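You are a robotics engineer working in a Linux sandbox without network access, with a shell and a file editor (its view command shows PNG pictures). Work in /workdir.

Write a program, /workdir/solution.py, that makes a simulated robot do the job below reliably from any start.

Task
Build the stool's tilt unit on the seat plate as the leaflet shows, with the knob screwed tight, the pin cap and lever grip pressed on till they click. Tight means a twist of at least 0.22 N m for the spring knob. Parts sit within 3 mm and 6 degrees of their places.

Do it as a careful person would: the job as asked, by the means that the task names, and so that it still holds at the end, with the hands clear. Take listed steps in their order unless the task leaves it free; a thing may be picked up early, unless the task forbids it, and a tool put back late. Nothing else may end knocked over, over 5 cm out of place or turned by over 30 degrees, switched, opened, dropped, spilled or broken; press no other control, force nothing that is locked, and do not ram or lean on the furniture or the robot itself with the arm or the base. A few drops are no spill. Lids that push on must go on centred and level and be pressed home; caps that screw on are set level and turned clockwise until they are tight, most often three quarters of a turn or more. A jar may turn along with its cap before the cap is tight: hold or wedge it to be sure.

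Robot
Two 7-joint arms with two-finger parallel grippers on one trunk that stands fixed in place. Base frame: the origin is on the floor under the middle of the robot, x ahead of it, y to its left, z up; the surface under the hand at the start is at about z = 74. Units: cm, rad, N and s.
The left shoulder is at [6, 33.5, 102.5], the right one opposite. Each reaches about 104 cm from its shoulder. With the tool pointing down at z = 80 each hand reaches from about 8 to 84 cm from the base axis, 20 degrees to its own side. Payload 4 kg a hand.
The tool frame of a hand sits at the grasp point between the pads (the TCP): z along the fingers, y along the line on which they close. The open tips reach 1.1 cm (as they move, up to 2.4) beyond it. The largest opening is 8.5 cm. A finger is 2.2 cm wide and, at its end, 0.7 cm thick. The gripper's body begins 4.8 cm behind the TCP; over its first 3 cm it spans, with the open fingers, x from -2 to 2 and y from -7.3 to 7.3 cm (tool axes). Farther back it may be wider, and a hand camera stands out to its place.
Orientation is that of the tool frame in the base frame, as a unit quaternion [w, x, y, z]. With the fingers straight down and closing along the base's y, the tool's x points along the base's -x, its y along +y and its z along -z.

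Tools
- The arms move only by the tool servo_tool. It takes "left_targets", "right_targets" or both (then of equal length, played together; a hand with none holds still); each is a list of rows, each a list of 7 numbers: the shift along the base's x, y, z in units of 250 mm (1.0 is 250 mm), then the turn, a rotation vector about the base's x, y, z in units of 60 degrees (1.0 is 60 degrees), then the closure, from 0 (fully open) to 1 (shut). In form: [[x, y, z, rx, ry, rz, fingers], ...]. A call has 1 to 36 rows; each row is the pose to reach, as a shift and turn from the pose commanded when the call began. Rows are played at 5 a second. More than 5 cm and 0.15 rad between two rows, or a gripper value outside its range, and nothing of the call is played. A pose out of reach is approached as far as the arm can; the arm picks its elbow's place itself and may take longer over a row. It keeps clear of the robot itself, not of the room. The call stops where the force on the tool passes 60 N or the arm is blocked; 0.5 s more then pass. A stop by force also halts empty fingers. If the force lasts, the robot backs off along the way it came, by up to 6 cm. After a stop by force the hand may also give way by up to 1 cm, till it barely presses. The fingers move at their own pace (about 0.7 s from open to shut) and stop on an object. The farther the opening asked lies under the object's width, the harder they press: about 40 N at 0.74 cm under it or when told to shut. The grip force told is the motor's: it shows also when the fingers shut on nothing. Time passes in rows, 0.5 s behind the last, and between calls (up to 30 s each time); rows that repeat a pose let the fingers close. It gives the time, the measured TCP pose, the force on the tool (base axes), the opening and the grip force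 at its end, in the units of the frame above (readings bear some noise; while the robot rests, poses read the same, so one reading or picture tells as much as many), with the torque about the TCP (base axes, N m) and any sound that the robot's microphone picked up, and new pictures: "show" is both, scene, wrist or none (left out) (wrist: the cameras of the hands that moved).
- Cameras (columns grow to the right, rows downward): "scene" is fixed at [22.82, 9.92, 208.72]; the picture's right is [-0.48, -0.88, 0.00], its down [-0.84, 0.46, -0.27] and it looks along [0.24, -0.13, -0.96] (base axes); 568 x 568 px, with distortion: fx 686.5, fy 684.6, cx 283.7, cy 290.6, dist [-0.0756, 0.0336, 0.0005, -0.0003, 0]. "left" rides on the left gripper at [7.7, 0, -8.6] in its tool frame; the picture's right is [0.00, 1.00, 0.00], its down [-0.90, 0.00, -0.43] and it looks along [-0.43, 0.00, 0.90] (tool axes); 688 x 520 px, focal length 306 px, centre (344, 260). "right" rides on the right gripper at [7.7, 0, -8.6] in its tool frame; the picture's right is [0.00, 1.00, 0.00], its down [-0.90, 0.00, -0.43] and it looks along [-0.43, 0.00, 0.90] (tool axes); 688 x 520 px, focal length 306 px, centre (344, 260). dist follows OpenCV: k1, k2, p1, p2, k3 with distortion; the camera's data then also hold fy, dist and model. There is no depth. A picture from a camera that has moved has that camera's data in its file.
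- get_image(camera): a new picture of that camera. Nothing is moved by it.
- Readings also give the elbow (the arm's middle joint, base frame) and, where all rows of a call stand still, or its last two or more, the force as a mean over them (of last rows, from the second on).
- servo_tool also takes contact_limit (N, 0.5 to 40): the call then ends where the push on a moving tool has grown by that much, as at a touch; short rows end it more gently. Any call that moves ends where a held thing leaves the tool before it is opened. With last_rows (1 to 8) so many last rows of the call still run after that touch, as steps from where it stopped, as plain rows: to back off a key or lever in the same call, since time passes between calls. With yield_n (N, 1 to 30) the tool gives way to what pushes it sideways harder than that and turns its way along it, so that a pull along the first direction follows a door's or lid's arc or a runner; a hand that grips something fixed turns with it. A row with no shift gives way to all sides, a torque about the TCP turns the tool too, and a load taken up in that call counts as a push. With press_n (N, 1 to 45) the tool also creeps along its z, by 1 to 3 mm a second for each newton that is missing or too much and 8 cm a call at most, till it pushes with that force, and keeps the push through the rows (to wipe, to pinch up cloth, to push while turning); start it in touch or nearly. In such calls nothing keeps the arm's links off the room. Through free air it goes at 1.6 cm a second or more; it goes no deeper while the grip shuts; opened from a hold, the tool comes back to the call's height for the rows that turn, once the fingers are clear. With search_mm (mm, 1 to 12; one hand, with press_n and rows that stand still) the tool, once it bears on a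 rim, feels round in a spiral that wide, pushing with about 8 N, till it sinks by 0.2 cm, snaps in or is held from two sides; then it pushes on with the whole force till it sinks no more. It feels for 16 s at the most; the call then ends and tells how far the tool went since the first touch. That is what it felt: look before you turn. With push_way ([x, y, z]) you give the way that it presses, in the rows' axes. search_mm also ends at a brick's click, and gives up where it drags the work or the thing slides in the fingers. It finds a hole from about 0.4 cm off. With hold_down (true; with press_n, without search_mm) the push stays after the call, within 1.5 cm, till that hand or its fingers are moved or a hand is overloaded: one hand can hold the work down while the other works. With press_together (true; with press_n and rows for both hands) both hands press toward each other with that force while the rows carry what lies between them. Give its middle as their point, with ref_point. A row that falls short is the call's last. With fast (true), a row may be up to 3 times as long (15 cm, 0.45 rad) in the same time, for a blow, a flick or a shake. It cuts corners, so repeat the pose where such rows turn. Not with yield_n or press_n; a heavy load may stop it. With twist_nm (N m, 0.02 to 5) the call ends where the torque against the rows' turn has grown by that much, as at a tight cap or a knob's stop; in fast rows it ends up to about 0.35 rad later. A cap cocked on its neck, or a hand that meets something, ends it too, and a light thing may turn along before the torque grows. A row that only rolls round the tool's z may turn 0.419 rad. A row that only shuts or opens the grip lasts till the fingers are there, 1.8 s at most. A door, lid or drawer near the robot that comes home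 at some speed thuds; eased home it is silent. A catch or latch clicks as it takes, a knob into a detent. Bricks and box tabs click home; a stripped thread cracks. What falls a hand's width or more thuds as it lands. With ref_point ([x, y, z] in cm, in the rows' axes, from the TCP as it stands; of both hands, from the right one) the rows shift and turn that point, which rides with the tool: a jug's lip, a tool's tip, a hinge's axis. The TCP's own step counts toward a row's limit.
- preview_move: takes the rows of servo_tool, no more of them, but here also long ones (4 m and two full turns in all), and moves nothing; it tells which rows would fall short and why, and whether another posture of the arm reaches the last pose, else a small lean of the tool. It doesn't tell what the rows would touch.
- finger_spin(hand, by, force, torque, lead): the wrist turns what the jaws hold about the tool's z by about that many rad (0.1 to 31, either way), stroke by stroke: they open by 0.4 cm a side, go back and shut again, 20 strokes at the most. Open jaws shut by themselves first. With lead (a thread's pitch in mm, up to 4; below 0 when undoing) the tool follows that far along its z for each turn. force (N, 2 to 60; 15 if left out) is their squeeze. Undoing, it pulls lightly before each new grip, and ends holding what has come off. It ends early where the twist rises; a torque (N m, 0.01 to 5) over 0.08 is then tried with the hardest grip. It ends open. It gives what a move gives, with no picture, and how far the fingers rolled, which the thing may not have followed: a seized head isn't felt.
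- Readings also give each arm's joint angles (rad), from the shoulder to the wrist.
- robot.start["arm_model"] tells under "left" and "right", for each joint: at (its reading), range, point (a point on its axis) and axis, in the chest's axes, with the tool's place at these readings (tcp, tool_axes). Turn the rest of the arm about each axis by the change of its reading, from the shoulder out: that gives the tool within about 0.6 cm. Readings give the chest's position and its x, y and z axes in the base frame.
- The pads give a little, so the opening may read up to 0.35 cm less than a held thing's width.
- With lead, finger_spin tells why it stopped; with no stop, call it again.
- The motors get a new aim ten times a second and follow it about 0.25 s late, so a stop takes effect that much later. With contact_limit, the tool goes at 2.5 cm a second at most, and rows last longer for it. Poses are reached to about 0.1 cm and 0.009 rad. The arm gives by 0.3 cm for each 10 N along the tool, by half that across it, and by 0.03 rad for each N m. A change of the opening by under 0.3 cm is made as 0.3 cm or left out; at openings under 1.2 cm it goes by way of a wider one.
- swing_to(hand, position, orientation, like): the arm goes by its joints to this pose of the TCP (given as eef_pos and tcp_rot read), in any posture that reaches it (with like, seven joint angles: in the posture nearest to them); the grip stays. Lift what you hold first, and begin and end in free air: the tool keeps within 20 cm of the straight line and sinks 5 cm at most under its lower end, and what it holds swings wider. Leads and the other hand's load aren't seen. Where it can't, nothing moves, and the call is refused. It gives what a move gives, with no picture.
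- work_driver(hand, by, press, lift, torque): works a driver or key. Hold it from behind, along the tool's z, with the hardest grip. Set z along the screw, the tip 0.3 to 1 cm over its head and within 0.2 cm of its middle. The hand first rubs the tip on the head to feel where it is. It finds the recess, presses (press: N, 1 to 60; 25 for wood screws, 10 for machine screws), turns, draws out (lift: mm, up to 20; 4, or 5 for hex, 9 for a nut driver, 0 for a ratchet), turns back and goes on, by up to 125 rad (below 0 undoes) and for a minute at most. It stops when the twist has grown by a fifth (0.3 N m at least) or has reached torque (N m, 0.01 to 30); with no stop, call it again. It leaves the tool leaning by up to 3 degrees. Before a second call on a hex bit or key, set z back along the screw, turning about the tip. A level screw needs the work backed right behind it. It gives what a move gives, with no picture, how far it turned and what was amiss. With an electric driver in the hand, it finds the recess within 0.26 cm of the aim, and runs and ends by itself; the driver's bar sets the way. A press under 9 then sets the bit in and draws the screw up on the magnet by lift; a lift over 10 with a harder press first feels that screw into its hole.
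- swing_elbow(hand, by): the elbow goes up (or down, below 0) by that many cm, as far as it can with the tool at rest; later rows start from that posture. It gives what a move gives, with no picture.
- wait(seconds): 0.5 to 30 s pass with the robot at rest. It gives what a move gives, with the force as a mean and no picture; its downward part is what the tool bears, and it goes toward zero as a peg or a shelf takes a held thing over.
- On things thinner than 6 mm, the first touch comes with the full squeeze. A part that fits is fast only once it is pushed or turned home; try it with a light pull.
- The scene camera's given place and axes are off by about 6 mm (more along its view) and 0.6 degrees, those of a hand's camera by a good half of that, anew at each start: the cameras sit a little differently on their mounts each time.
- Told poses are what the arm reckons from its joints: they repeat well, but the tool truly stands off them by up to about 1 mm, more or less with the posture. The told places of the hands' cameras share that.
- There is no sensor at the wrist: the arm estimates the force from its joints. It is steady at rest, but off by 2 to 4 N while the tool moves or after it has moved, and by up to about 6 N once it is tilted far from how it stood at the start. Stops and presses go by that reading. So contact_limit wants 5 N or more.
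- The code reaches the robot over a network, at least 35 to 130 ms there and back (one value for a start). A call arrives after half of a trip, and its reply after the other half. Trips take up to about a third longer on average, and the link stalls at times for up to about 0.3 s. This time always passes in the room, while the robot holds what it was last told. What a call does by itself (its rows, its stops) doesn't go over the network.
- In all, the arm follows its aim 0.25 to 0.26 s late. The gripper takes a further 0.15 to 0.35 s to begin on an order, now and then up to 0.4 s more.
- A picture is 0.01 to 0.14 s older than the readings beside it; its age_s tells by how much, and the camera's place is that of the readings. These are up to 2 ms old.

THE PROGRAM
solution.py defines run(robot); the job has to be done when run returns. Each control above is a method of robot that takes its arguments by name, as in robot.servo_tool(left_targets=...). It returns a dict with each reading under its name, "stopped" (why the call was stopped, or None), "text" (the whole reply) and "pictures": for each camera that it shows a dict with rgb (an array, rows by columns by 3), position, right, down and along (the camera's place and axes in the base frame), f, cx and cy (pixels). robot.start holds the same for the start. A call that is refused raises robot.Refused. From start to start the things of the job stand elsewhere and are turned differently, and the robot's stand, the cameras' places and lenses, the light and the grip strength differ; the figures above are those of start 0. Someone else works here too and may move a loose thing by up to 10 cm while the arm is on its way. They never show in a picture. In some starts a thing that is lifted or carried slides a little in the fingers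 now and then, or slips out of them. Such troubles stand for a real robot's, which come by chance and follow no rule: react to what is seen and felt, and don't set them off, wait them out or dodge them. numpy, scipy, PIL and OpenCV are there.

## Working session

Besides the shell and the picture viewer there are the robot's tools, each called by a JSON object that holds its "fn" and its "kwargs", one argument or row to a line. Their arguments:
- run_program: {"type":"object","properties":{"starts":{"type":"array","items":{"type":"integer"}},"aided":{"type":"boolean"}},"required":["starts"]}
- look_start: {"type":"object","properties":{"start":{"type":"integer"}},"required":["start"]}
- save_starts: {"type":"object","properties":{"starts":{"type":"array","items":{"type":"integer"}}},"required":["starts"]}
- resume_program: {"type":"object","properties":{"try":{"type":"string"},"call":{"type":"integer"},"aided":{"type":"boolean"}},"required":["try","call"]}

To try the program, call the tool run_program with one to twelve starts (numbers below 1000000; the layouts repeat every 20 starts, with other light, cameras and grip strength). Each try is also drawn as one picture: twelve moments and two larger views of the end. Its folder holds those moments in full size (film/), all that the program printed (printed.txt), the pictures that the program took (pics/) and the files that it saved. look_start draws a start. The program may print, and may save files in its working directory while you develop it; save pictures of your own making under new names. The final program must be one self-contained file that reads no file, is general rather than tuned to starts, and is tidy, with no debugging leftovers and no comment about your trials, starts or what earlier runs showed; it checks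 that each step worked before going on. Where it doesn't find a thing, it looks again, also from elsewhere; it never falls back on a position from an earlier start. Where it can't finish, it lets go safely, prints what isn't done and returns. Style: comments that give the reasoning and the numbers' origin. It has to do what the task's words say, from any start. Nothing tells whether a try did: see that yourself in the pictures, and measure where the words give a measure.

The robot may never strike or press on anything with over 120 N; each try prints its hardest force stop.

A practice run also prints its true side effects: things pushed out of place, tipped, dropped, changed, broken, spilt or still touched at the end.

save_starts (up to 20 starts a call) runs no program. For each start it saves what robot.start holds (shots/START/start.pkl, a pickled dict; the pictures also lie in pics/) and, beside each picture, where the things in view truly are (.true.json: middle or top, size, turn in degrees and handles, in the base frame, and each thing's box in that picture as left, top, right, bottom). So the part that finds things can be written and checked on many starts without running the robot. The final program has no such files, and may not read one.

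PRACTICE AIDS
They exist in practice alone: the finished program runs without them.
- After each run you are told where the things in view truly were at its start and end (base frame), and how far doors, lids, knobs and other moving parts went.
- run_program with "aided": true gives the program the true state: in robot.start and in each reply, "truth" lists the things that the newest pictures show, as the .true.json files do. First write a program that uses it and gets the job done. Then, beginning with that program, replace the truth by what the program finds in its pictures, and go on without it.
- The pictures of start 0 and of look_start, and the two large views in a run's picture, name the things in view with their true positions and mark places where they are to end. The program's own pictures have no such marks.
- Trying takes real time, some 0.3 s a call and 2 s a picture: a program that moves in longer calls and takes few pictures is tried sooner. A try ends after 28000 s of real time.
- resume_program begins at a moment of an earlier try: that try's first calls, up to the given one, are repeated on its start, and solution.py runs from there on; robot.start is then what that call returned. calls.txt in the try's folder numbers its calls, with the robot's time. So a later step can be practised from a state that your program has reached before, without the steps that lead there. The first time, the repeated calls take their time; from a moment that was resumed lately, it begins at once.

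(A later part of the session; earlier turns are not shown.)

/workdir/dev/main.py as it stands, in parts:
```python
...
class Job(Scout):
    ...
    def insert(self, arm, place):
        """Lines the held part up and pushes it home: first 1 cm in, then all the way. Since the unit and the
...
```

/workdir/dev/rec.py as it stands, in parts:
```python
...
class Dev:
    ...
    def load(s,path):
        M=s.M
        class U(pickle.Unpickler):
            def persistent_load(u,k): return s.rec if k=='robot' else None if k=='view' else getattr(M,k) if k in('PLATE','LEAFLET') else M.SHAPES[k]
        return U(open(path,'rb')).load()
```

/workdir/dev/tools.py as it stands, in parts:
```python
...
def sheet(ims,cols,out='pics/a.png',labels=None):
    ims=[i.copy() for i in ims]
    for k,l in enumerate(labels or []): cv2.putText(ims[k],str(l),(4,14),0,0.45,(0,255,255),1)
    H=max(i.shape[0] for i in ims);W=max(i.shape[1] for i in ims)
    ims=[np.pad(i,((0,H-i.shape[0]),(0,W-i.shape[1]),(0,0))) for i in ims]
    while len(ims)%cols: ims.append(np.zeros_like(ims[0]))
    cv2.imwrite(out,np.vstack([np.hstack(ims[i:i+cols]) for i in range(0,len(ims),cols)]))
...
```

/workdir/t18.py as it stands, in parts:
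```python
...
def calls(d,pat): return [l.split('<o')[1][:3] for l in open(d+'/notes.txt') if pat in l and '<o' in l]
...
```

{"fn": "run_program", "kwargs": {
  "starts": [1000,2002,3005,4006,5008,6009,7014,8015,9003,10011,11013,12016]
}}

```text
start 1000: the program ran to its end; ended at 1268 s after 454 calls; force stops 0; side effects: none; picture: runs/029_start1000/film.png
truly, at the start (base frame, cm): rubber stop middle [53.5, 20.5, 75.4], turned 138.0 degrees; rubber stop middle [50.4, 16.1, 75.4], turned -109.0 degrees; rubber stop middle [53.9, 7.4, 75.4], turned 81.0 degrees; rocker housing middle [63.7, 24.9, 76.4], turned -90.0 degrees; pivot pin middle [79.1, 21.3, 76.8], turned 0.0 degrees; lift sleeve middle [51.9, -10.2, 76.9], turned -55.0 degrees; spring seat middle [49.9, -29.6, 75.6], turned -66.0 degrees; coil spring middle [66.8, -22.9, 76.9], turned 150.0 degrees; spring disc middle [81.7, -16.1, 76.0], turned -90.0 degrees; lever rod middle [54.2, -20.1, 76.8], turned -180.0 degrees; pin cap middle [59.6, -25.3, 76.8], turned 0.0 degrees; spring knob middle [81.3, -28.3, 76.2], turned -4.0 degrees; lever grip middle [59.6, -16.0, 76.8], turned 0.0 degrees; seat plate middle [68.2, -0.1, 80.3], turned -90.0 degrees
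truly, at the end (base frame, cm): rocker housing middle [68.1, -0.1, 77.8], turned -90.0 degrees; pivot pin middle [68.6, -0.1, 77.8], turned 0.0 degrees; lift sleeve middle [72.5, -0.1, 78.9], turned -163.0 degrees; spring seat middle [62.2, -0.1, 80.0], turned -142.0 degrees; coil spring middle [62.2, 0.0, 82.1], turned -22.0 degrees; lever rod middle [75.5, -5.5, 77.7], turned 173.0 degrees; pin cap middle [68.6, -4.0, 77.8], turned 0.0 degrees; spring knob middle [62.1, -0.1, 85.7], turned 2.0 degrees; lever grip middle [75.6, -12.6, 77.5], turned 7.0 degrees; orange t-shirt middle [70.3, -49.9, 76.4], its own corners (two of the hem, then the upper outer ends) [[51.5, -50.3, 74.2], [67.8, -47.2, 74.1], [60.3, -41.3, 74.1], [69.7, -61.8, 76.5]], the middle of its top edge [69.7, -45.8, 78.8], 21% lying open
Trying the left stop again, because the stop slipped out of the fingers.

start 2002: the program ran to its end; ended at 1041 s after 381 calls; force stops 0; side effects: none; picture: runs/029_start2002/film.png
truly, at the start (base frame, cm): rubber stop middle [50.8, -5.1, 75.4], turned -104.0 degrees; rubber stop middle [50.1, 20.6, 75.4], turned 124.0 degrees; rubber stop middle [57.0, 19.8, 75.4], turned -138.0 degrees; rocker housing middle [62.5, 30.4, 76.4], turned 93.0 degrees; pivot pin middle [79.1, 21.3, 76.8], turned 0.0 degrees; lift sleeve middle [66.7, -13.6, 76.9], turned -90.0 degrees; spring seat middle [66.7, -20.6, 75.6], turned -90.0 degrees; coil spring middle [75.9, -28.7, 76.9], turned 55.0 degrees; spring disc middle [81.7, -16.1, 76.0], turned -90.0 degrees; lever rod middle [54.2, -20.1, 76.8], turned -180.0 degrees; pin cap middle [59.6, -25.3, 76.8], turned 0.0 degrees; spring knob middle [74.5, -22.1, 76.2], turned -126.0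 degrees; lever grip middle [59.6, -16.0, 76.8], turned 0.0 degrees; seat plate middle [68.2, -0.1, 80.3], turned -90.0 degrees
truly, at the end (base frame, cm): rocker housing middle [67.9, -0.3, 77.8], turned -91.0 degrees; pivot pin middle [68.3, -0.3, 77.8], turned 0.0 degrees; lift sleeve middle [72.2, -0.3, 78.9], turned 48.0 degrees; spring seat middle [61.9, -0.1, 80.0], turned -138.0 degrees; coil spring middle [61.9, -0.2, 82.1], turned -124.0 degrees; lever rod middle [75.2, -5.7, 77.7], turned 173.0 degrees; pin cap middle [68.3, -4.2, 77.8], turned 0.0 degrees; spring knob middle [61.9, -0.2, 85.7], turned -179.0 degrees; lever grip middle [75.2, -12.8, 77.5], turned 7.0 degrees; orange t-shirt middle [70.3, -49.9, 76.4], its own corners (two of the hem, then the upper outer ends) [[51.5, -50.3, 74.2], [67.8, -47.2, 74.1], [60.3, -41.3, 74.1], [69.7, -61.8, 76.5]], the middle of its top edge [69.7, -45.8, 78.8], 21% lying open

start 3005: the program ran to its end; ended at 1249 s after 503 calls; force stops 0; side effects: none; picture: runs/029_start3005/film.png
truly, at the start (base frame, cm): rubber stop middle [46.8, 26.3, 75.4], turned -144.0 degrees; rubber stop middle [70.6, 19.2, 75.4], turned -79.0 degrees; rubber stop middle [48.8, 11.7, 75.4], turned 152.0 degrees; rocker housing middle [60.2, 28.4, 76.4], turned -90.0 degrees; pivot pin middle [75.6, 24.8, 76.8], turned 0.0 degrees; lift sleeve middle [49.9, -5.3, 76.9], turned 126.0 degrees; spring seat middle [69.4, -20.2, 75.6], turned 159.0 degrees; coil spring middle [73.5, -26.9, 76.9], turned 2.0 degrees; spring disc middle [78.2, -12.6, 76.0], turned -90.0 degrees; lever rod middle [50.7, -16.6, 76.8], turned -180.0 degrees; pin cap middle [56.1, -21.8, 76.8], turned 0.0 degrees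; spring knob middle [83.8, -22.1, 76.2], turned -49.0 degrees; lever grip middle [56.1, -12.5, 76.8], turned 0.0 degrees; seat plate middle [64.7, 3.4, 80.3], turned -90.0 degrees
truly, at the end (base frame, cm): rocker housing middle [64.8, 3.2, 77.8], turned -90.0 degrees; pivot pin middle [65.2, 3.2, 77.8], turned 0.0 degrees; lift sleeve middle [69.1, 3.1, 78.9], turned 115.0 degrees; spring seat middle [58.7, 3.3, 80.0], turned -153.0 degrees; coil spring middle [58.8, 3.3, 82.1], turned 21.0 degrees; lever rod middle [72.1, -2.2, 77.7], turned 173.0 degrees; pin cap middle [65.2, -0.6, 77.8], turned 0.0 degrees; spring knob middle [58.8, 3.3, 85.7], turned -114.0 degrees; lever grip middle [72.1, -9.3, 77.5], turned 7.0 degrees; orange t-shirt middle [66.8, -46.4, 76.4], its own corners (two of the hem, then the upper outer ends) [[48.0, -46.7, 74.2], [64.3, -43.7, 74.1], [56.7, -37.8, 74.1], [66.2, -58.3, 76.5]], the middle of its top edge [66.2, -42.3, 78.8], 21% lying open
Trying the right stop again, because the stop does not go in.
Trying the knob again, because the knob slipped out of the fingers.

start 4006: the program ran to its end; ended at 1490 s after 535 calls; force stops 0; side effects: none; picture: runs/029_start4006/film.png
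truly, at the start (base frame, cm): rubber stop middle [53.9, 12.6, 75.4], turned -134.0 degrees; rubber stop middle [50.2, -1.4, 75.4], turned 133.0 degrees; rubber stop middle [55.1, 3.0, 75.4], turned -157.0 degrees; rocker housing middle [61.3, 21.1, 76.4], turned 107.0 degrees; pivot pin middle [79.1, 14.2, 76.8], turned 0.0 degrees; lift sleeve middle [66.7, -20.7, 76.9], turned -90.0 degrees; spring seat middle [66.7, -27.7, 75.6], turned -90.0 degrees; coil spring middle [73.8, -29.9, 76.9], turned 66.0 degrees; spring disc middle [81.7, -23.2, 76.0], turned -90.0 degrees; lever rod middle [54.2, -27.2, 76.8], turned -180.0 degrees; pin cap middle [59.6, -32.4, 76.8], turned 0.0 degrees; spring knob middle [83.9, -32.0, 76.2], turned 86.0 degrees; lever grip middle [59.6, -23.1, 76.8], turned 0.0 degrees; seat plate middle [68.2, -7.2, 80.3], turned -90.0 degrees
truly, at the end (base frame, cm): rubber stop middle [75.2, -8.7, 75.8], turned 11.0 degrees; rubber stop middle [75.3, -5.8, 75.8], turned -75.0 degrees; rocker housing middle [68.1, -7.2, 77.8], turned -91.0 degrees; pivot pin middle [68.6, -7.2, 77.8], turned -1.0 degrees; lift sleeve middle [72.4, -7.3, 78.9], turned 103.0 degrees; spring seat middle [62.1, -7.0, 80.0], turned -157.0 degrees; coil spring middle [62.1, -7.0, 82.1], turned -152.0 degrees; lever rod middle [75.4, -12.7, 77.7], turned 173.0 degrees; pin cap middle [68.5, -11.1, 77.8], turned -1.0 degrees; spring knob middle [62.1, -7.1, 85.7], turned -26.0 degrees; lever grip middle [75.5, -19.8, 77.5], turned 7.0 degrees; orange t-shirt middle [70.3, -57.0, 76.4], its own corners (two of the hem, then the upper outer ends) [[51.5, -57.3, 74.2], [67.8, -54.3, 74.1], [60.3, -48.4, 74.1], [69.7, -68.9, 76.5]], the middle of its top edge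 [69.7, -52.9, 78.8], 21% lying open
Trying the pin cap again, because the cap does not sit in its place.

start 5008: the program ran to its end; ended at 1369 s after 517 calls; force stops 0; side effects: none; picture: runs/029_start5008/film.png
truly, at the start (base frame, cm): rubber stop middle [51.8, 0.8, 75.4], turned 16.0 degrees; rubber stop middle [52.3, 26.8, 75.4], turned -55.0 degrees; rubber stop middle [77.4, 37.6, 75.4], turned 106.0 degrees; rocker housing middle [66.0, 30.8, 76.4], turned -33.0 degrees; pivot pin middle [79.1, 28.3, 76.8], turned 0.0 degrees; lift sleeve middle [66.7, -6.6, 76.9], turned -90.0 degrees; spring seat middle [57.5, -24.5, 75.5], turned -27.0 degrees; coil spring middle [66.3, -17.5, 76.9], turned -139.0 degrees; spring disc middle [81.7, -9.1, 76.0], turned -90.0 degrees; lever rod middle [54.2, -13.1, 76.8], turned -180.0 degrees; pin cap middle [59.6, -18.3, 76.8], turned 0.0 degrees; spring knob middle [89.1, -22.1, 76.2], turned 179.0 degrees; lever grip middle [59.6, -9.0, 76.8], turned 0.0 degrees; seat plate middle [68.2, 6.9, 80.3], turned -90.0 degrees; orange t-shirt middle [70.3, -42.8, 76.4], its own corners (two of the hem, then the upper outer ends) [[51.5, -43.2, 74.2], [67.8, -40.1, 74.1], [60.3, -34.2, 74.1], [69.7, -54.7, 76.5]], the middle of its top edge [69.7, -38.8, 78.8], 21% lying open; tilt kit board middle [79.2, 6.9, 75.4], turned -90.0 degrees
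truly, at the end (base frame, cm): rocker housing middle [68.4, 7.0, 77.8], turned -89.0 degrees; pivot pin middle [68.9, 7.0, 77.8], turned -179.0 degrees; lift sleeve middle [72.7, 7.1, 78.9], turned -84.0 degrees; spring seat middle [62.4, 6.9, 80.0], turned 141.0 degrees; coil spring middle [62.4, 7.0, 82.1], turned 159.0 degrees; lever rod middle [75.8, 1.8, 77.7], turned 8.0 degrees; pin cap middle [69.0, 3.2, 77.8], turned 1.0 degrees; spring knob middle [62.4, 6.9, 85.7], turned -86.0 degrees; lever grip middle [75.8, -5.3, 77.5], turned 5.0 degrees; orange t-shirt middle [70.3, -42.8, 76.4], its own corners (two of the hem, then the upper outer ends) [[51.5, -43.2, 74.2], [67.8, -40.1, 74.1], [60.3, -34.2, 74.1], [69.7, -54.7, 76.5]], the middle of its top edge [69.7, -38.8, 78.8], 21% lying open
Trying the pivot pin again, because the pin slipped out of the fingers.
Trying the pin cap again, because row 1 steps farther than a row can; nothing moved.

start 6009: the program ran to its end; ended at 1040 s after 400 calls; force stops 0; side effects: none; picture: runs/029_start6009/film.png
truly, at the start (base frame, cm): rubber stop middle [69.4, 15.0, 75.4], turned 77.0 degrees; rubber stop middle [79.7, 25.4, 75.4], turned -164.0 degrees; rubber stop middle [49.6, 15.5, 75.4], turned -145.0 degrees; rocker housing middle [57.9, 21.6, 76.4], turned -137.0 degrees; pivot pin middle [75.6, 17.7, 76.8], turned 0.0 degrees; lift sleeve middle [79.1, -31.5, 76.9], turned -166.0 degrees; spring seat middle [63.2, -24.2, 75.6], turned -90.0 degrees; coil spring middle [53.3, -38.1, 75.5], turned 176.0 degrees; spring disc middle [78.2, -19.7, 76.0], turned -90.0 degrees; lever rod middle [50.7, -23.7, 76.8], turned -180.0 degrees; pin cap middle [56.1, -28.9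, 76.8], turned 0.0 degrees; spring knob middle [71.8, -28.0, 76.2], turned -15.0 degrees; lever grip middle [56.1, -19.6, 76.8], turned 0.0 degrees; seat plate middle [64.7, -3.7, 80.3], turned -90.0 degrees; tilt kit board middle [75.7, -3.7, 75.4], turned -90.0 degrees
truly, at the end (base frame, cm): rubber stop middle [71.7, -2.4, 75.8], turned 154.0 degrees; rocker housing middle [64.5, -3.7, 77.8], turned -91.0 degrees; pivot pin middle [65.0, -3.8, 77.8], turned 0.0 degrees; lift sleeve middle [68.8, -3.8, 78.9], turned -101.0 degrees; spring seat middle [58.5, -3.6, 80.0], turned -40.0 degrees; coil spring middle [58.6, -3.6, 82.1], turned -136.0 degrees; lever rod middle [71.7, -9.2, 77.7], turned 172.0 degrees; spring knob middle [58.5, -3.7, 85.7], turned 35.0 degrees; lever grip middle [71.6, -16.3, 77.5], turned 7.0 degrees; orange t-shirt middle [66.8, -53.4, 76.4], its own corners (two of the hem, then the upper outer ends) [[48.0, -53.7, 74.2], [64.3, -50.7, 74.1], [56.7, -44.9, 74.1], [66.2, -65.3, 76.5]], the middle of its top edge [66.2, -49.4, 78.8], 21% lying open

start 7014: the program ran to its end; ended at 1343 s after 542 calls; force stops 0; side effects: none; picture: runs/029_start7014/film.png
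truly, at the start (base frame, cm): rubber stop middle [53.0, 20.2, 75.4], turned 71.0 degrees; rubber stop middle [50.0, 7.4, 75.4], turned 70.0 degrees; rubber stop middle [74.4, 16.3, 75.4], turned -31.0 degrees; rocker housing middle [63.7, 24.9, 76.4], turned -90.0 degrees; pivot pin middle [79.1, 21.3, 76.8], turned 0.0 degrees; lift sleeve middle [61.7, -31.0, 76.9], turned 84.0 degrees; spring seat middle [68.9, -24.9, 75.6], turned 134.0 degrees; coil spring middle [49.9, -4.5, 76.9], turned 50.0 degrees; spring disc middle [81.7, -16.1, 76.0], turned -90.0 degrees; lever rod middle [54.2, -20.1, 76.8], turned -180.0 degrees; pin cap middle [59.6, -25.3, 76.8], turned 0.0 degrees; spring knob middle [87.1, -29.0, 76.2], turned -69.0 degrees; lever grip middle [59.6, -16.0, 76.8], turned 0.0 degrees
truly, at the end (base frame, cm): rocker housing middle [68.2, 0.6, 77.8], turned -86.0 degrees; pivot pin middle [68.7, 0.6, 77.8], turned -176.0 degrees; lift sleeve middle [72.6, 0.9, 78.9], turned 21.0 degrees; spring seat middle [62.2, 0.3, 80.0], turned 136.0 degrees; coil spring middle [62.3, 0.2, 82.1], turned 48.0 degrees; lever rod middle [76.0, -4.3, 77.7], turned 178.0 degrees; pin cap middle [69.0, -3.3, 77.8], turned -177.0 degrees; spring knob middle [62.2, 0.2, 85.7], turned 100.0 degrees; lever grip middle [76.6, -11.4, 77.5], turned 11.0 degrees; orange t-shirt middle [70.3, -49.9, 76.4], its own corners (two of the hem, then the upper outer ends) [[51.5, -50.3, 74.2], [67.8, -47.2, 74.1], [60.3, -41.3, 74.1], [69.7, -61.8, 76.5]], the middle of its top edge [69.7, -45.8, 78.8], 21% lying open
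Trying the spring again, because the spring slipped out of the fingers.
Trying the lever rod again, because the rod does not go in.

start 8015: the program ran to its end; ended at 1218 s after 435 calls; force stops 0; side effects: none; picture: runs/029_start8015/film.png
truly, at the start (base frame, cm): rubber stop middle [50.6, 17.1, 75.4], turned -136.0 degrees; rubber stop middle [72.0, 38.6, 75.0], turned -137.0 degrees; rubber stop middle [50.0, 30.2, 75.4], turned -11.0 degrees; rocker housing middle [63.7, 31.9, 76.4], turned -90.0 degrees; pivot pin middle [79.1, 28.3, 76.8], turned 0.0 degrees; lift sleeve middle [51.5, -2.5, 76.9], turned 147.0 degrees; spring seat middle [64.8, -20.9, 75.6], turned -14.0 degrees; coil spring middle [80.7, -19.2, 76.9], turned -115.0 degrees; spring disc middle [81.7, -9.1, 76.0], turned -90.0 degrees; lever rod middle [54.2, -13.1, 76.8], turned -180.0 degrees; pin cap middle [59.6, -18.3, 76.8], turned 0.0 degrees; spring knob middle [89.4, -23.0, 76.2], turned 128.0 degrees; lever grip middle [59.6, -9.0, 76.8], turned 0.0 degrees; seat plate middle [68.2, 6.9, 80.3], turned -90.0 degrees; orange t-shirt middle [70.3, -42.8, 76.4], its own corners (two of the hem, then the upper outer ends) [[51.5, -43.2, 74.2], [67.8, -40.1, 74.1], [60.3, -34.2, 74.1], [69.7, -54.7, 76.5]], the middle of its top edge [69.7, -38.8, 78.8], 21% lying open; tilt kit board middle [79.2, 6.9, 75.4], turned -90.0 degrees
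truly, at the end (base frame, cm): rocker housing middle [68.5, 7.0, 77.8], turned -90.0 degrees; pivot pin middle [68.9, 7.0, 77.8], turned 0.0 degrees; lift sleeve middle [72.8, 7.0, 78.9], turned 12.0 degrees; spring seat middle [62.4, 7.1, 80.0], turned 167.0 degrees; coil spring middle [62.5, 7.1, 82.1], turned -58.0 degrees; lever rod middle [75.7, 1.6, 77.7], turned 6.0 degrees; pin cap middle [68.9, 3.1, 77.8], turned 0.0 degrees; spring knob middle [62.5, 7.0, 85.7], turned -69.0 degrees; lever grip middle [75.6, -5.5, 77.5], turned 4.0 degrees; orange t-shirt middle [70.3, -42.8, 76.4], its own corners (two of the hem, then the upper outer ends) [[51.5, -43.2, 74.2], [67.8, -40.1, 74.1], [60.3, -34.2, 74.1], [69.7, -54.7, 76.5]], the middle of its top edge [69.7, -38.8, 78.8], 21% lying open

start 9003: the program ran to its end; ended at 1302 s after 452 calls; force stops 0; side effects: none; picture: runs/029_start9003/film.png
truly, at the start (base frame, cm): rubber stop middle [44.5, 12.5, 74.5], turned 66.0 degrees; rubber stop middle [47.2, 1.2, 75.4], turned -62.0 degrees; rubber stop middle [44.6, 4.9, 75.0], turned -84.0 degrees; rocker housing middle [60.2, 21.3, 76.4], turned -90.0 degrees; pivot pin middle [75.6, 17.7, 76.8], turned 0.0 degrees; lift sleeve middle [63.2, -17.2, 76.9], turned -90.0 degrees; spring seat middle [67.9, -24.2, 75.6], turned 137.0 degrees; coil spring middle [48.8, -12.0, 76.9], turned 6.0 degrees; spring disc middle [78.2, -19.7, 76.0], turned -90.0 degrees; lever rod middle [50.7, -23.7, 76.8], turned -180.0 degrees; pin cap middle [56.1, -28.9, 76.8], turned 0.0 degrees; spring knob middle [82.8, -29.5, 76.2], turned 26.0 degrees; lever grip middle [56.1, -19.6, 76.8], turned 0.0 degrees; orange t-shirt middle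 [66.8, -53.4, 76.4], its own corners (two of the hem, then the upper outer ends) [[48.0, -53.8, 74.2], [64.3, -50.7, 74.1], [56.7, -44.9, 74.1], [66.2, -65.3, 76.5]], the middle of its top edge [66.2, -49.4, 78.8], 21% lying open; seat plate middle [64.7, -3.7, 80.3], turned -90.0 degrees; tilt kit board middle [75.7, -3.7, 75.4], turned -90.0 degrees
truly, at the end (base frame, cm): rocker housing middle [64.8, -3.6, 77.8], turned -91.0 degrees; pivot pin middle [65.2, -3.6, 77.8], turned 179.0 degrees; lift sleeve middle [69.1, -3.6, 78.9], turned 34.0 degrees; spring seat middle [58.8, -3.4, 80.0], turned -164.0 degrees; coil spring middle [58.8, -3.4, 82.1], turned 174.0 degrees; lever rod middle [72.0, -9.1, 77.7], turned 173.0 degrees; pin cap middle [65.2, -7.5, 77.8], turned -1.0 degrees; spring knob middle [58.7, -3.5, 85.7], turned 5.0 degrees; lever grip middle [72.0, -16.2, 77.5], turned 8.0 degrees; orange t-shirt middle [66.8, -53.4, 76.4], its own corners (two of the hem, then the upper outer ends) [[48.0, -53.8, 74.2], [64.3, -50.7, 74.1], [56.7, -44.9, 74.1], [66.2, -65.3, 76.5]], the middle of its top edge [66.2, -49.4, 78.8], 21% lying open

start 10011: the program ran to its end; ended at 1283 s after 471 calls; force stops 0; side effects: none; picture: runs/029_start10011/film.png
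truly, at the start (base frame, cm): rubber stop middle [51.1, -7.9, 75.4], turned 83.0 degrees; rubber stop middle [51.3, 10.5, 75.4], turned 89.0 degrees; rubber stop middle [87.5, 25.6, 75.4], turned -27.0 degrees; rocker housing middle [63.7, 24.9, 76.4], turned -90.0 degrees; pivot pin middle [79.1, 21.3, 76.8], turned 0.0 degrees; lift sleeve middle [66.7, -13.6, 76.9], turned -90.0 degrees; spring seat middle [72.2, -20.2, 75.6], turned 25.0 degrees; coil spring middle [66.7, -27.6, 76.9], turned -90.0 degrees; spring disc middle [81.7, -16.1, 76.0], turned -90.0 degrees; lever rod middle [54.2, -20.1, 76.8], turned -180.0 degrees; pin cap middle [59.6, -25.3, 76.8], turned 0.0 degrees; spring knob middle [79.6, -31.9, 76.0], turned -77.0 degrees; lever grip middle [59.6, -16.0, 76.8], turned 0.0 degrees; seat plate middle [68.2, -0.1, 80.3], turned -90.0 degrees; tilt kit board middle [79.2, -0.1, 75.4], turned -90.0 degrees
truly, at the end (base frame, cm): rocker housing middle [68.4, -0.1, 77.8], turned -90.0 degrees; pivot pin middle [68.8, -0.1, 77.8], turned 0.0 degrees; lift sleeve middle [72.7, -0.1, 78.9], turned 151.0 degrees; spring seat middle [62.4, 0.0, 80.0], turned 94.0 degrees; coil spring middle [62.4, 0.0, 82.1], turned -160.0 degrees; lever rod middle [75.7, -5.6, 77.7], turned 173.0 degrees; pin cap middle [68.8, -4.0, 77.8], turned 0.0 degrees; spring knob middle [62.4, -0.1, 85.7], turned -33.0 degrees; lever grip middle [75.7, -12.7, 77.5], turned 6.0 degrees; orange t-shirt middle [70.3, -49.9, 76.4], its own corners (two of the hem, then the upper outer ends) [[51.5, -50.3, 74.2], [67.8, -47.2, 74.1], [60.3, -41.3, 74.1], [69.7, -61.8, 76.5]], the middle of its top edge [69.7, -45.8, 78.8], 21% lying open
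Trying the housing again, because the housing slipped out of the fingers.

start 11013: the program ran to its end; ended at 1572 s after 601 calls; force stops 0; side effects: none; picture: runs/029_start11013/film.png
truly, at the start (base frame, cm): rubber stop middle [46.2, 22.1, 75.4], turned -140.0 degrees; rubber stop middle [51.1, -5.7, 75.4], turned -19.0 degrees; rubber stop middle [44.9, 6.4, 74.9], turned 77.0 degrees; rocker housing middle [56.5, 31.0, 76.4], turned 114.0 degrees; pivot pin middle [75.6, 24.8, 76.8], turned 0.0 degrees; lift sleeve middle [46.5, 13.6, 76.9], turned 86.0 degrees; spring seat middle [68.2, -20.5, 75.6], turned -127.0 degrees; coil spring middle [63.2, -24.1, 76.9], turned -90.0 degrees; spring disc middle [78.2, -12.6, 76.0], turned -90.0 degrees; lever rod middle [50.7, -16.6, 76.8], turned -180.0 degrees; pin cap middle [56.1, -21.8, 76.8], turned 0.0 degrees; spring knob middle [79.3, -23.3, 76.2], turned -179.0 degrees; lever grip middle [56.1, -12.5, 76.8], turned 0.0 degrees; seat plate middle [64.7, 3.4, 80.3], turned -90.0 degrees
truly, at the end (base frame, cm): rocker housing middle [64.6, 3.4, 77.8], turned -90.0 degrees; pivot pin middle [65.0, 3.4, 77.8], turned 0.0 degrees; lift sleeve middle [68.9, 3.5, 78.9], turned 171.0 degrees; spring seat middle [58.5, 3.5, 80.0], turned -102.0 degrees; coil spring middle [58.5, 3.5, 82.1], turned 119.0 degrees; lever rod middle [71.9, -2.0, 77.7], turned 174.0 degrees; pin cap middle [65.0, -0.5, 77.8], turned 0.0 degrees; spring knob middle [58.5, 3.4, 85.7], turned 24.0 degrees; lever grip middle [72.0, -9.1, 77.5], turned 7.0 degrees; orange t-shirt middle [66.8, -46.4, 76.4], its own corners (two of the hem, then the upper outer ends) [[48.0, -46.7, 74.2], [64.3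, -43.7, 74.1], [56.7, -37.8, 74.1], [66.2, -58.3, 76.5]], the middle of its top edge [66.2, -42.3, 78.8], 21% lying open
Trying the stop on the stud again, because the stop does not go in.
Trying the left stop again, because the stop does not sit in its place.

start 12016: the program ran to its end; ended at 1606 s after 585 calls; force stops 0; side effects: none; picture: runs/029_start12016/film.png
truly, at the start (base frame, cm): rubber stop middle [47.4, 0.8, 75.4], turned 174.0 degrees; rubber stop middle [81.8, 28.4, 74.7], turned 119.0 degrees; rubber stop middle [50.8, -13.2, 75.4], turned -114.0 degrees; rocker housing middle [51.4, 22.5, 76.4], turned 62.0 degrees; pivot pin middle [75.6, 17.7, 76.8], turned 0.0 degrees; lift sleeve middle [69.2, -28.1, 76.9], turned -138.0 degrees; spring seat middle [47.1, -33.8, 75.6], turned 137.0 degrees; coil spring middle [70.3, -22.1, 76.9], turned 133.0 degrees; spring disc middle [78.2, -19.7, 76.0], turned -90.0 degrees; lever rod middle [50.7, -23.7, 76.8], turned -180.0 degrees; pin cap middle [56.1, -28.9, 76.8], turned 0.0 degrees; spring knob middle [83.4, -35.4, 76.0], turned 28.0 degrees; lever grip middle [56.1, -19.6, 76.8], turned 0.0 degrees; seat plate middle [64.7, -3.7, 80.3], turned -90.0 degrees; orange t-shirt middle [66.8, -53.4, 76.4], its own corners (two of the hem, then the upper outer ends) [[48.0, -53.8, 74.2], [64.3, -50.7, 74.1], [56.7, -44.9, 74.1], [66.2, -65.3, 76.5]], the middle of its top edge [66.2, -49.4, 78.8], 21% lying open; tilt kit board middle [75.7, -3.7, 75.4], turned -90.0 degrees
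truly, at the end (base frame, cm): rocker housing middle [64.8, -3.8, 77.8], turned -91.0 degrees; pivot pin middle [65.2, -3.8, 77.8], turned -1.0 degrees; lift sleeve middle [69.0, -3.8, 78.9], turned -36.0 degrees; spring seat middle [58.7, -3.7, 80.0], turned -72.0 degrees; coil spring middle [58.7, -3.7, 82.1], turned 29.0 degrees; lever rod middle [71.9, -9.3, 77.7], turned 172.0 degrees; pin cap middle [65.2, -7.7, 77.8], turned -1.0 degrees; spring knob middle [58.7, -3.7, 85.7], turned -10.0 degrees; lever grip middle [71.9, -16.4, 77.5], turned 6.0 degrees; orange t-shirt middle [66.8, -53.4, 76.4], its own corners (two of the hem, then the upper outer ends) [[48.0, -53.8, 74.2], [64.3, -50.7, 74.1], [56.7, -44.9, 74.1], [66.2, -65.3, 76.5]], the middle of its top edge [66.2, -49.4, 78.8], 21% lying open
Trying the left stop again, because the fingers can't get at the stop.
Trying the left stop again, because the stop does not sit in its place.
Trying the spring again, because the spring slipped out of the fingers.
Trying the spring again, because the spring slipped out of the fingers.
```

```bash
cd /workdir; ls runs/029_start5008 | head; ls runs/029_start5008/pics | head -3; ls runs/029_start5008/pics | wc -l; head -c 900 runs/029_start5008/calls.txt; echo; for d in runs/029_start*; do echo $d $(grep -c -i -E "snap|click" $d/calls.txt) $(grep -c -i "twist" $d/calls.txt) $(grep -c -i "thud" $d/calls.txt); done; grep -n -i -E "refus|farther" runs/029_start5008/calls.txt | cut -c1-300
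```

```text
calls.txt
film
film.png
pics
printed.txt
solution.py
000_left.json
000_left.png
000_right.json
236
1 2.0 s swing_to
2 4.1 s swing_to
3 5.2 s servo_tool
4 5.3 s get_image
5 8.2 s swing_to
6 9.3 s servo_tool
7 9.4 s get_image
8 11.9 s swing_to
9 13.1 s servo_tool
10 13.2 s get_image
11 20.1 s swing_to
12 21.3 s servo_tool
13 21.3 s get_image
14 22.1 s servo_tool
15 28.5 s swing_to
16 29.7 s servo_tool
17 29.7 s get_image
18 30.5 s servo_tool
19 32.8 s swing_to
20 34.0 s servo_tool
21 34.0 s get_image
22 36.1 s swing_to
23 38.1 s servo_tool
24 42.3 s servo_tool
25 43.7 s servo_tool
26 54.2 s swing_to
27 57.9 s swing_to
28 59.1 s servo_tool
29 59.1 s get_image
30 61.4 s swing_to
31 62.5 s servo_tool
32 62.6 s get_image
33 69.8 s swing_to
34 70.9 s servo_tool
35 71.0 s get_image
36 71.9 s servo_tool
37 78.7 s swing_to
38 79.9 s servo_tool
39 80.0 s get_image
40 80.7 s servo_tool
41 83.2 s swing_to
42 84.4 s servo_tool
43 84.4 s get_image
44 125.7 s swing_to
45 129.4 s swing_to
46 131.2 s s
runs/029_start1000 0 0 0
runs/029_start10011 0 0 0
runs/029_start11013 0 0 0
runs/029_start12016 0 0 0
runs/029_start2002 0 0 0
runs/029_start3005 0 0 0
runs/029_start4006 0 0 0
runs/029_start5008 0 0 0
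runs/029_start6009 0 0 0
runs/029_start7014 0 0 0
runs/029_start8015 0 0 0
runs/029_start9003 0 0 0
```

View /workdir/runs/029_start5008/film.png

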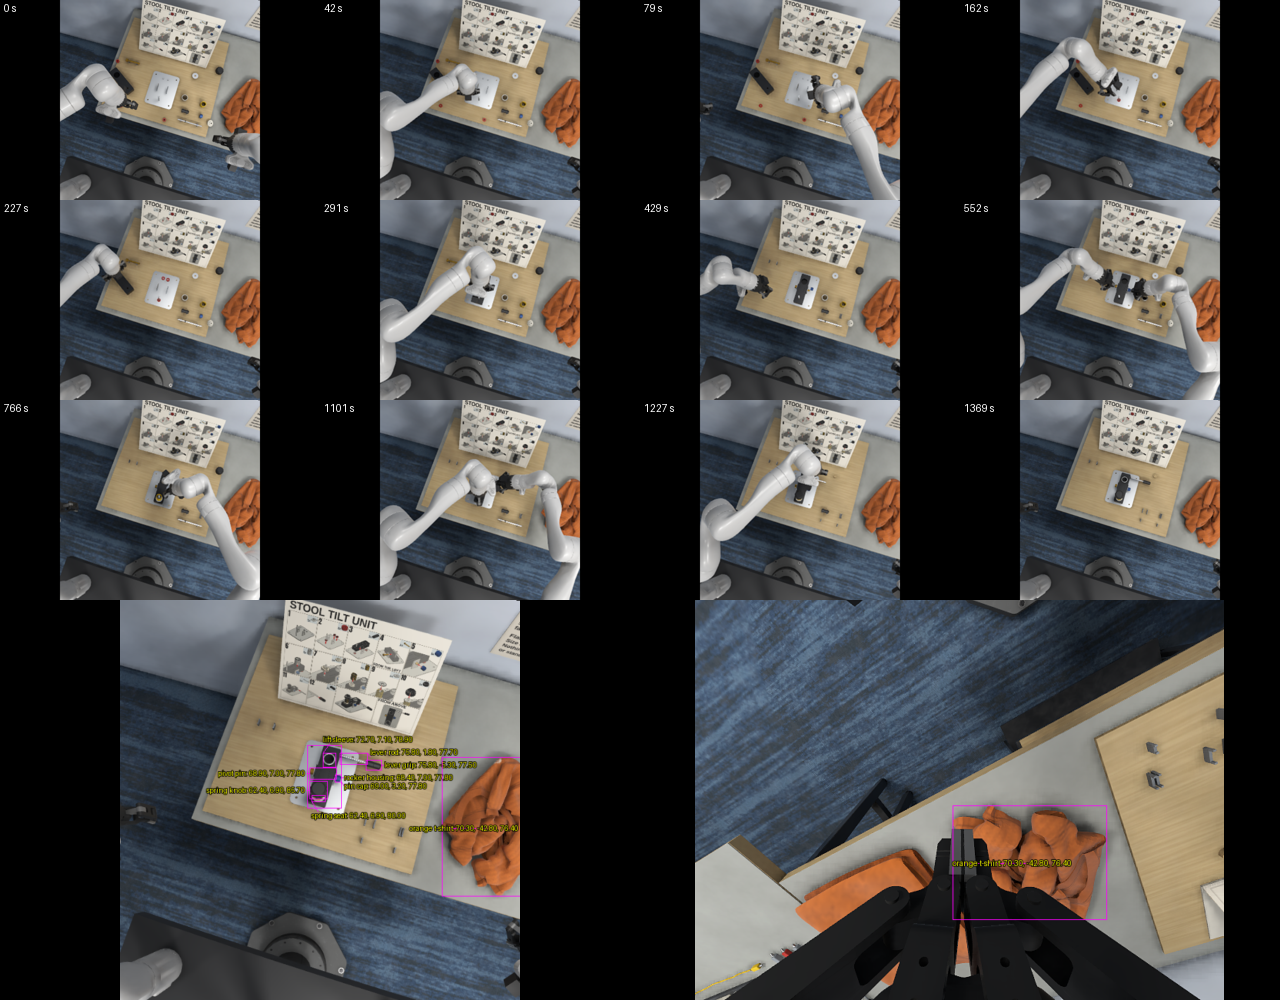

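```bash
cd /workdir && cat > dev/trace.py <<'E'
"""trace.py DIR a b : calls of a final-file run, with the camera pose of each picture; 'pics' adds a sheet"""
import sys,json,glob,re,os,numpy as np,cv2
sys.path.insert(0,'/workdir/dev'); from tools import sheet
d,a,b=sys.argv[1],int(sys.argv[2]),int(sys.argv[3])
pics=sorted(f for f in glob.glob(d+'/pics/*.json') if not os.path.basename(f).startswith('000'))
k=0; line=''; ims=[]; labels=[]
for l in open(d+'/calls.txt'):
    n,t,_,name=l.split()[:4]; n=int(n); rest=' '.join(l.split()[4:])
    if name=='get_image':
        f=pics[k]; k+=1
        if a<=n<=b:
            j=json.load(open(f)); print(line,f'| {n} {t} PIC',os.path.basename(f)[:-5],np.round(j['position'],1).tolist()); line=''
            ims.append(f[:-5]+'.png'); labels.append(n)
    elif a<=n<=b: line+=f' {n}:{name[:2]}@{t}'+(f'[{rest}]' if rest else '')
print(line)
if len(sys.argv)>4:
    want=[int(x) for x in sys.argv[4].split(',')]; crop=len(sys.argv)>5
    sel=[(cv2.imread(i)[::-1,::-1],l) for i,l in zip(ims,labels) if l in want]
    sheet([cv2.resize(i[60:360,194:494],(330,330)) if crop else cv2.resize(i,(440,332)) for i,_ in sel],4 if crop else 3,labels=[l for _,l in sel])
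E
cat runs/029_start5008/pics/001_left.json | head -c 600; echo; python dev/trace.py runs/029_start5008 175 290
```

```text
 | 175 362.8 PIC 204_left [68.2, 23.7, 88.5]
 176:se@365.1 177:sw@378.2 178:sw@391.1 179:se@392.9 | 180 392.9 PIC 210_right [59.5, -32.1, 89.0]
 181:se@394.0 182:se@395.7 183:se@397.5 184:se@398.7 185:se@403.0 186:se@404.2 187:sw@405.9 188:se@410.0 189:se@411.2 190:se@413.0 191:se@414.7 192:se@415.9 193:sw@429.5 194:se@430.4 195:sw@435.8 196:se@436.9 | 197 436.9 PIC 230_left [56.5, 7.0, 100.8]
 198:se@438.1 199:sw@438.8 200:se@440.0 | 201 440.2 PIC 234_left [56.5, 6.9, 100.8]
 202:se@441.4 203:sw@442.5 204:se@443.9 | 205 443.9 PIC 238_left [57.8, -0.4, 96.3]
 206:se@444.9 207:sw@458.5 208:se@459.9 | 209 459.9 PIC 243_left [69.2, 9.3, 96.6]
 210:se@461.2 211:sw@468.9 212:se@470.3 | 213 470.4 PIC 247_left [71.8, -8.5, 97.9]
 214:se@475.0 215:sw@481.9 216:sw@495.5 217:se@497.2 | 218 497.3 PIC 253_right [70.2, -12.0, 88.1]
 219:se@498.4 220:se@500.2 221:se@501.9 222:se@503.1 223:se@505.2 224:sw@518.0 225:se@519.8 226:se@521.5 227:se@523.1 | 228 523.1 PIC 264_right [68.2, -12.8, 86.1]
 229:se@525.5 | 230 525.6 PIC 266_right [68.1, -10.9, 84.9]
 231:se@527.0 232:se@529.1 | 233 529.2 PIC 269_right [68.3, -9.2, 84.8]
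 234:se@531.7 235:se@533.6 | 236 533.7 PIC 272_right [68.2, -10.3, 88.5]
 237:se@535.1 238:sw@536.3 239:se@538.0 240:se@539.8 241:se@541.3 242:se@543.9 243:se@546.5 244:se@549.0 245:se@551.5 246:se@554.1 247:se@555.3 248:se@556.6 249:se@557.8 250:se@559.1 251:sw@572.5 252:sw@585.2 253:se@586.4 | 254 586.4 PIC 292_left [56.5, 6.8, 100.8]
 255:se@588.2 256:sw@595.1 257:se@596.7 | 258 596.8 PIC 296_left [68.9, -11.3, 94.6]
 259:se@597.8 260:se@599.8 261:se@601.5 262:se@602.7 263:se@606.7 | 264 606.7 PIC 302_left [75.4, 1.6, 96.7]
 265:se@609.1 | 266 609.1 PIC 304_left [75.3, 1.6, 94.7]
 267:se@610.7 268:se@613.7 | 269 613.7 PIC 307_left [75.3, 1.6, 91.6]
 270:se@615.9 271:se@617.9 | 272 618.0 PIC 311_left [74.9, 2.2, 95.3]
 273:se@619.3 274:sw@625.5 275:se@626.9 | 276 626.9 PIC 315_left [46.8, -19.6, 94.9]
 277:se@627.9 278:sw@641.6 279:se@643.1 | 280 643.2 PIC 319_left [60.6, -14.1, 95.8]
 281:se@644.2 282:sw@652.8 283:se@654.4 | 284 654.4 PIC 324_left [53.5, -31.8, 98.0]
 285:se@658.4 286:sw@664.4 287:sw@677.9 288:se@679.7 | 289 679.7 PIC 329_right [57.1, -34.6, 89.9]
 290:se@680.8cat: runs/029_start5008/pics/001_left.json: No such file or directory
```

```bash
cd /workdir && python dev/trace.py runs/029_start4006 150 300 | sed -E 's/@[0-9.]+//g' | cut -c1-150; echo; python dev/trace.py runs/029_start7014 385 500 | sed -E 's/@[0-9.]+//g' | cut -c1-150
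```

```text
 150:se 151:se | 152 374.3 PIC 181_left [76.3, -7.0, 102.5]
 153:se | 154 376.8 PIC 184_left [76.1, -7.1, 100.6]
 155:se 156:se | 157 380.7 PIC 187_left [76.2, -7.1, 98.7]
 158:se 159:se 160:se | 161 388.9 PIC 191_left [76.2, -7.2, 90.5]
 162:se 163:se | 164 393.1 PIC 194_left [74.8, -7.2, 94.0]
 165:se 166:sw 167:se | 168 400.7 PIC 199_left [77.9, 31.7, 88.3]
 169:se 170:se 171:se 172:se 173:se | 174 410.7 PIC 205_left [68.3, 18.4, 85.8]
 175:se | 176 413.2 PIC 207_left [68.3, 16.6, 84.6]
 177:se 178:se | 179 416.9 PIC 210_left [68.3, 14.6, 84.6]
 180:se 181:se 182:se | 183 423.9 PIC 215_left [68.2, 8.4, 84.6]
 184:se 185:se | 186 427.4 PIC 218_left [68.2, 9.6, 88.4]
 187:se 188:sw 189:sw 190:se | 191 457.6 PIC 224_right [59.6, -46.0, 88.9]
 192:se 193:se 194:se 195:se 196:se 197:se 198:sw 199:se 200:se 201:se | 202 487.0 PIC 236_right [68.2, -26.8, 86.1]
 203:se | 204 489.3 PIC 238_right [68.2, -24.9, 84.9]
 205:se 206:se | 207 492.7 PIC 241_right [68.3, -23.6, 84.9]
 208:se | 209 494.6 PIC 243_right [68.3, -24.3, 84.9]
 210:se 211:se | 212 497.8 PIC 246_right [68.2, -23.4, 84.7]
 213:se 214:se | 215 501.9 PIC 249_right [68.1, -24.5, 88.1]
 216:se 217:sw 218:se | 219 517.8 PIC 254_right [56.5, -11.0, 100.9]
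 220:se 221:sw 222:se | 223 533.1 PIC 258_right [70.3, -22.5, 100.9]
 224:se 225:sw 226:se | 227 543.6 PIC 262_right [69.6, 0.2, 101.2]
 228:se 229:se 230:sw 231:se 232:sw 233:se | 234 567.7 PIC 270_right [56.6, -7.0, 100.9]
 235:se 236:sw 237:se | 238 570.6 PIC 274_right [56.5, -7.0, 100.9]
 239:se 240:sw 241:se | 242 588.7 PIC 279_right [63.3, -19.8, 96.9]
 243:se 244:sw 245:se | 246 602.6 PIC 283_right [66.6, -1.5, 98.9]
 247:se 248:sw 249:se | 250 611.4 PIC 287_right [77.3, -14.7, 97.1]
 251:se 252:sw 253:se | 254 652.9 PIC 292_right [68.1, -19.4, 92.4]
 255:se 256:se 257:se 258:se 259:se 260:se 261:se 262:se 263:se 264:se 265:se 266:sw 267:se | 268 682.3 PIC 307_right [42.3, -0.2, 96.9]
 269:se 270:sw 271:se | 272 698.3 PIC 311_right [53.9, -9.9, 96.9]
 273:se 274:sw 275:se | 276 706.5 PIC 315_right [61.6, 3.2, 96.9]
 277:se 278:sw 279:se | 280 716.0 PIC 320_right [66.0, -0.4, 87.7]
 281:se 282:se 283:se 284:se 285:se 286:se 287:sw 288:se 289:se 290:se | 291 749.0 PIC 331_right [65.5, -26.5, 85.5]
 292:se | 293 751.8 PIC 334_right [65.5, -24.6, 84.3]
 294:se 295:se | 296 755.6 PIC 337_right [65.6, -22.9, 84.4]
 297:se 298:se | 299 760.3 PIC 340_right [64.2, -23.9, 87.7]
 300:se

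 385:se | 386 1010.6 PIC 433_right [74.9, -20.1, 86.3]
 387:se | 388 1012.8 PIC 435_right [74.9, -20.9, 86.2]
 389:se 390:se | 391 1016.1 PIC 438_right [74.7, -20.1, 86.0]
 392:se | 393 1018.2 PIC 440_right [74.6, -21.0, 86.0]
 394:se 395:se | 396 1021.7 PIC 443_right [75.1, -20.1, 86.1]
 397:se | 398 1023.6 PIC 445_right [75.1, -20.7, 86.1]
 399:se 400:se | 401 1027.0 PIC 448_right [75.3, -19.9, 85.6]
 402:se | 403 1029.1 PIC 450_right [75.2, -20.7, 85.6]
 404:se 405:se | 406 1033.0 PIC 453_right [75.0, -18.8, 86.4]
 407:se | 408 1035.7 PIC 455_right [75.2, -21.7, 86.4]
 409:se 410:se 411:sw 412:se 413:se 414:se 415:se 416:se 417:se 418:se 419:sw 420:se | 421 1080.2 PIC 469_right [56.6, 0.2, 100.6]
 422:se 423:sw 424:se | 425 1085.7 PIC 473_right [44.4, -19.8, 96.9]
 426:se 427:sw 428:se | 429 1100.9 PIC 477_right [59.3, -28.4, 96.9]
 430:se 431:sw 432:se | 433 1110.0 PIC 482_right [59.2, -11.2, 97.0]
 434:se 435:sw 436:se | 437 1122.8 PIC 486_right [54.5, -36.4, 90.2]
 438:se 439:se 440:se 441:se 442:se 443:se 444:sw 445:se 446:se 447:se | 448 1153.0 PIC 497_right [75.5, -26.8, 87.2]
 449:se | 450 1155.5 PIC 499_right [75.8, -26.0, 84.3]
 451:se 452:se | 453 1158.9 PIC 502_right [76.0, -25.0, 84.3]
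 454:se | 455 1160.8 PIC 504_right [76.0, -25.7, 84.4]
 456:se 457:se | 458 1164.5 PIC 507_right [76.5, -23.7, 84.2]
 459:se 460:se | 461 1167.8 PIC 511_right [76.3, -23.1, 84.3]
 462:se | 463 1169.4 PIC 513_right [76.2, -23.2, 84.3]
 464:se 465:se | 466 1173.4 PIC 516_right [76.1, -21.1, 84.6]
 467:se | 468 1175.4 PIC 518_right [76.2, -21.7, 84.4]
 469:se 470:se | 471 1178.7 PIC 521_right [76.1, -20.8, 84.6]
 472:se | 473 1180.3 PIC 523_right [76.1, -21.5, 84.5]
 474:se 475:se | 476 1183.2 PIC 526_right [76.4, -21.2, 84.6]
 477:se | 478 1184.8 PIC 528_right [76.4, -21.2, 84.5]
 479:se 480:se | 481 1187.5 PIC 531_right [76.3, -21.2, 84.5]
 482:se | 483 1189.1 PIC 533_right [76.4, -21.8, 84.5]
 484:se 485:se | 486 1192.6 PIC 536_right [76.1, -20.5, 84.9]
 487:se 488:se 489:se 490:sw 491:se | 492 1211.3 PIC 542_right [65.8, -1.7, 93.4]
 493:se 494:sw 495:se | 496 1223.6 PIC 546_right [81.9, -8.1, 96.2]
 497:se 498:se 499:se 500:sw
```

```bash
cd /workdir && python dev/trace.py runs/029_start7014 345 386 | sed -E 's/@[0-9.]+//g' | cut -c1-150; python dev/trace.py runs/029_start7014 360 500 371,373,376,386,406,408,448,450,453,458,466,486 crop >/dev/null; cp pics/a.png pics/b.png; python dev/trace.py runs/029_start4006 190 300 202,204,207,209,212,215,219,223 crop >/dev/null
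```

```text
 345:se 346:se | 347 747.0 PIC 390_left [67.1, -5.5, 96.0]
 348:fi 349:fi 350:fi 351:se 352:se | 353 948.7 PIC 399_left [64.8, -7.3, 99.4]
 354:se 355:se 356:se 357:sw 358:sw 359:se | 360 963.8 PIC 406_right [54.6, -32.2, 90.2]
 361:se 362:se 363:se 364:se 365:se 366:se 367:sw 368:se 369:se 370:se | 371 993.4 PIC 417_right [74.4, -23.2, 87.1]
 372:se | 373 995.9 PIC 420_right [74.4, -21.1, 86.1]
 374:se 375:se | 376 999.6 PIC 423_right [74.5, -20.1, 86.1]
 377:se | 378 1001.7 PIC 425_right [74.5, -21.0, 86.1]
 379:se 380:se | 381 1005.1 PIC 428_right [74.8, -20.1, 85.9]
 382:se | 383 1007.2 PIC 430_right [74.9, -21.0, 85.9]
 384:se 385:se | 386 1010.6 PIC 433_right [74.9, -20.1, 86.3]
```

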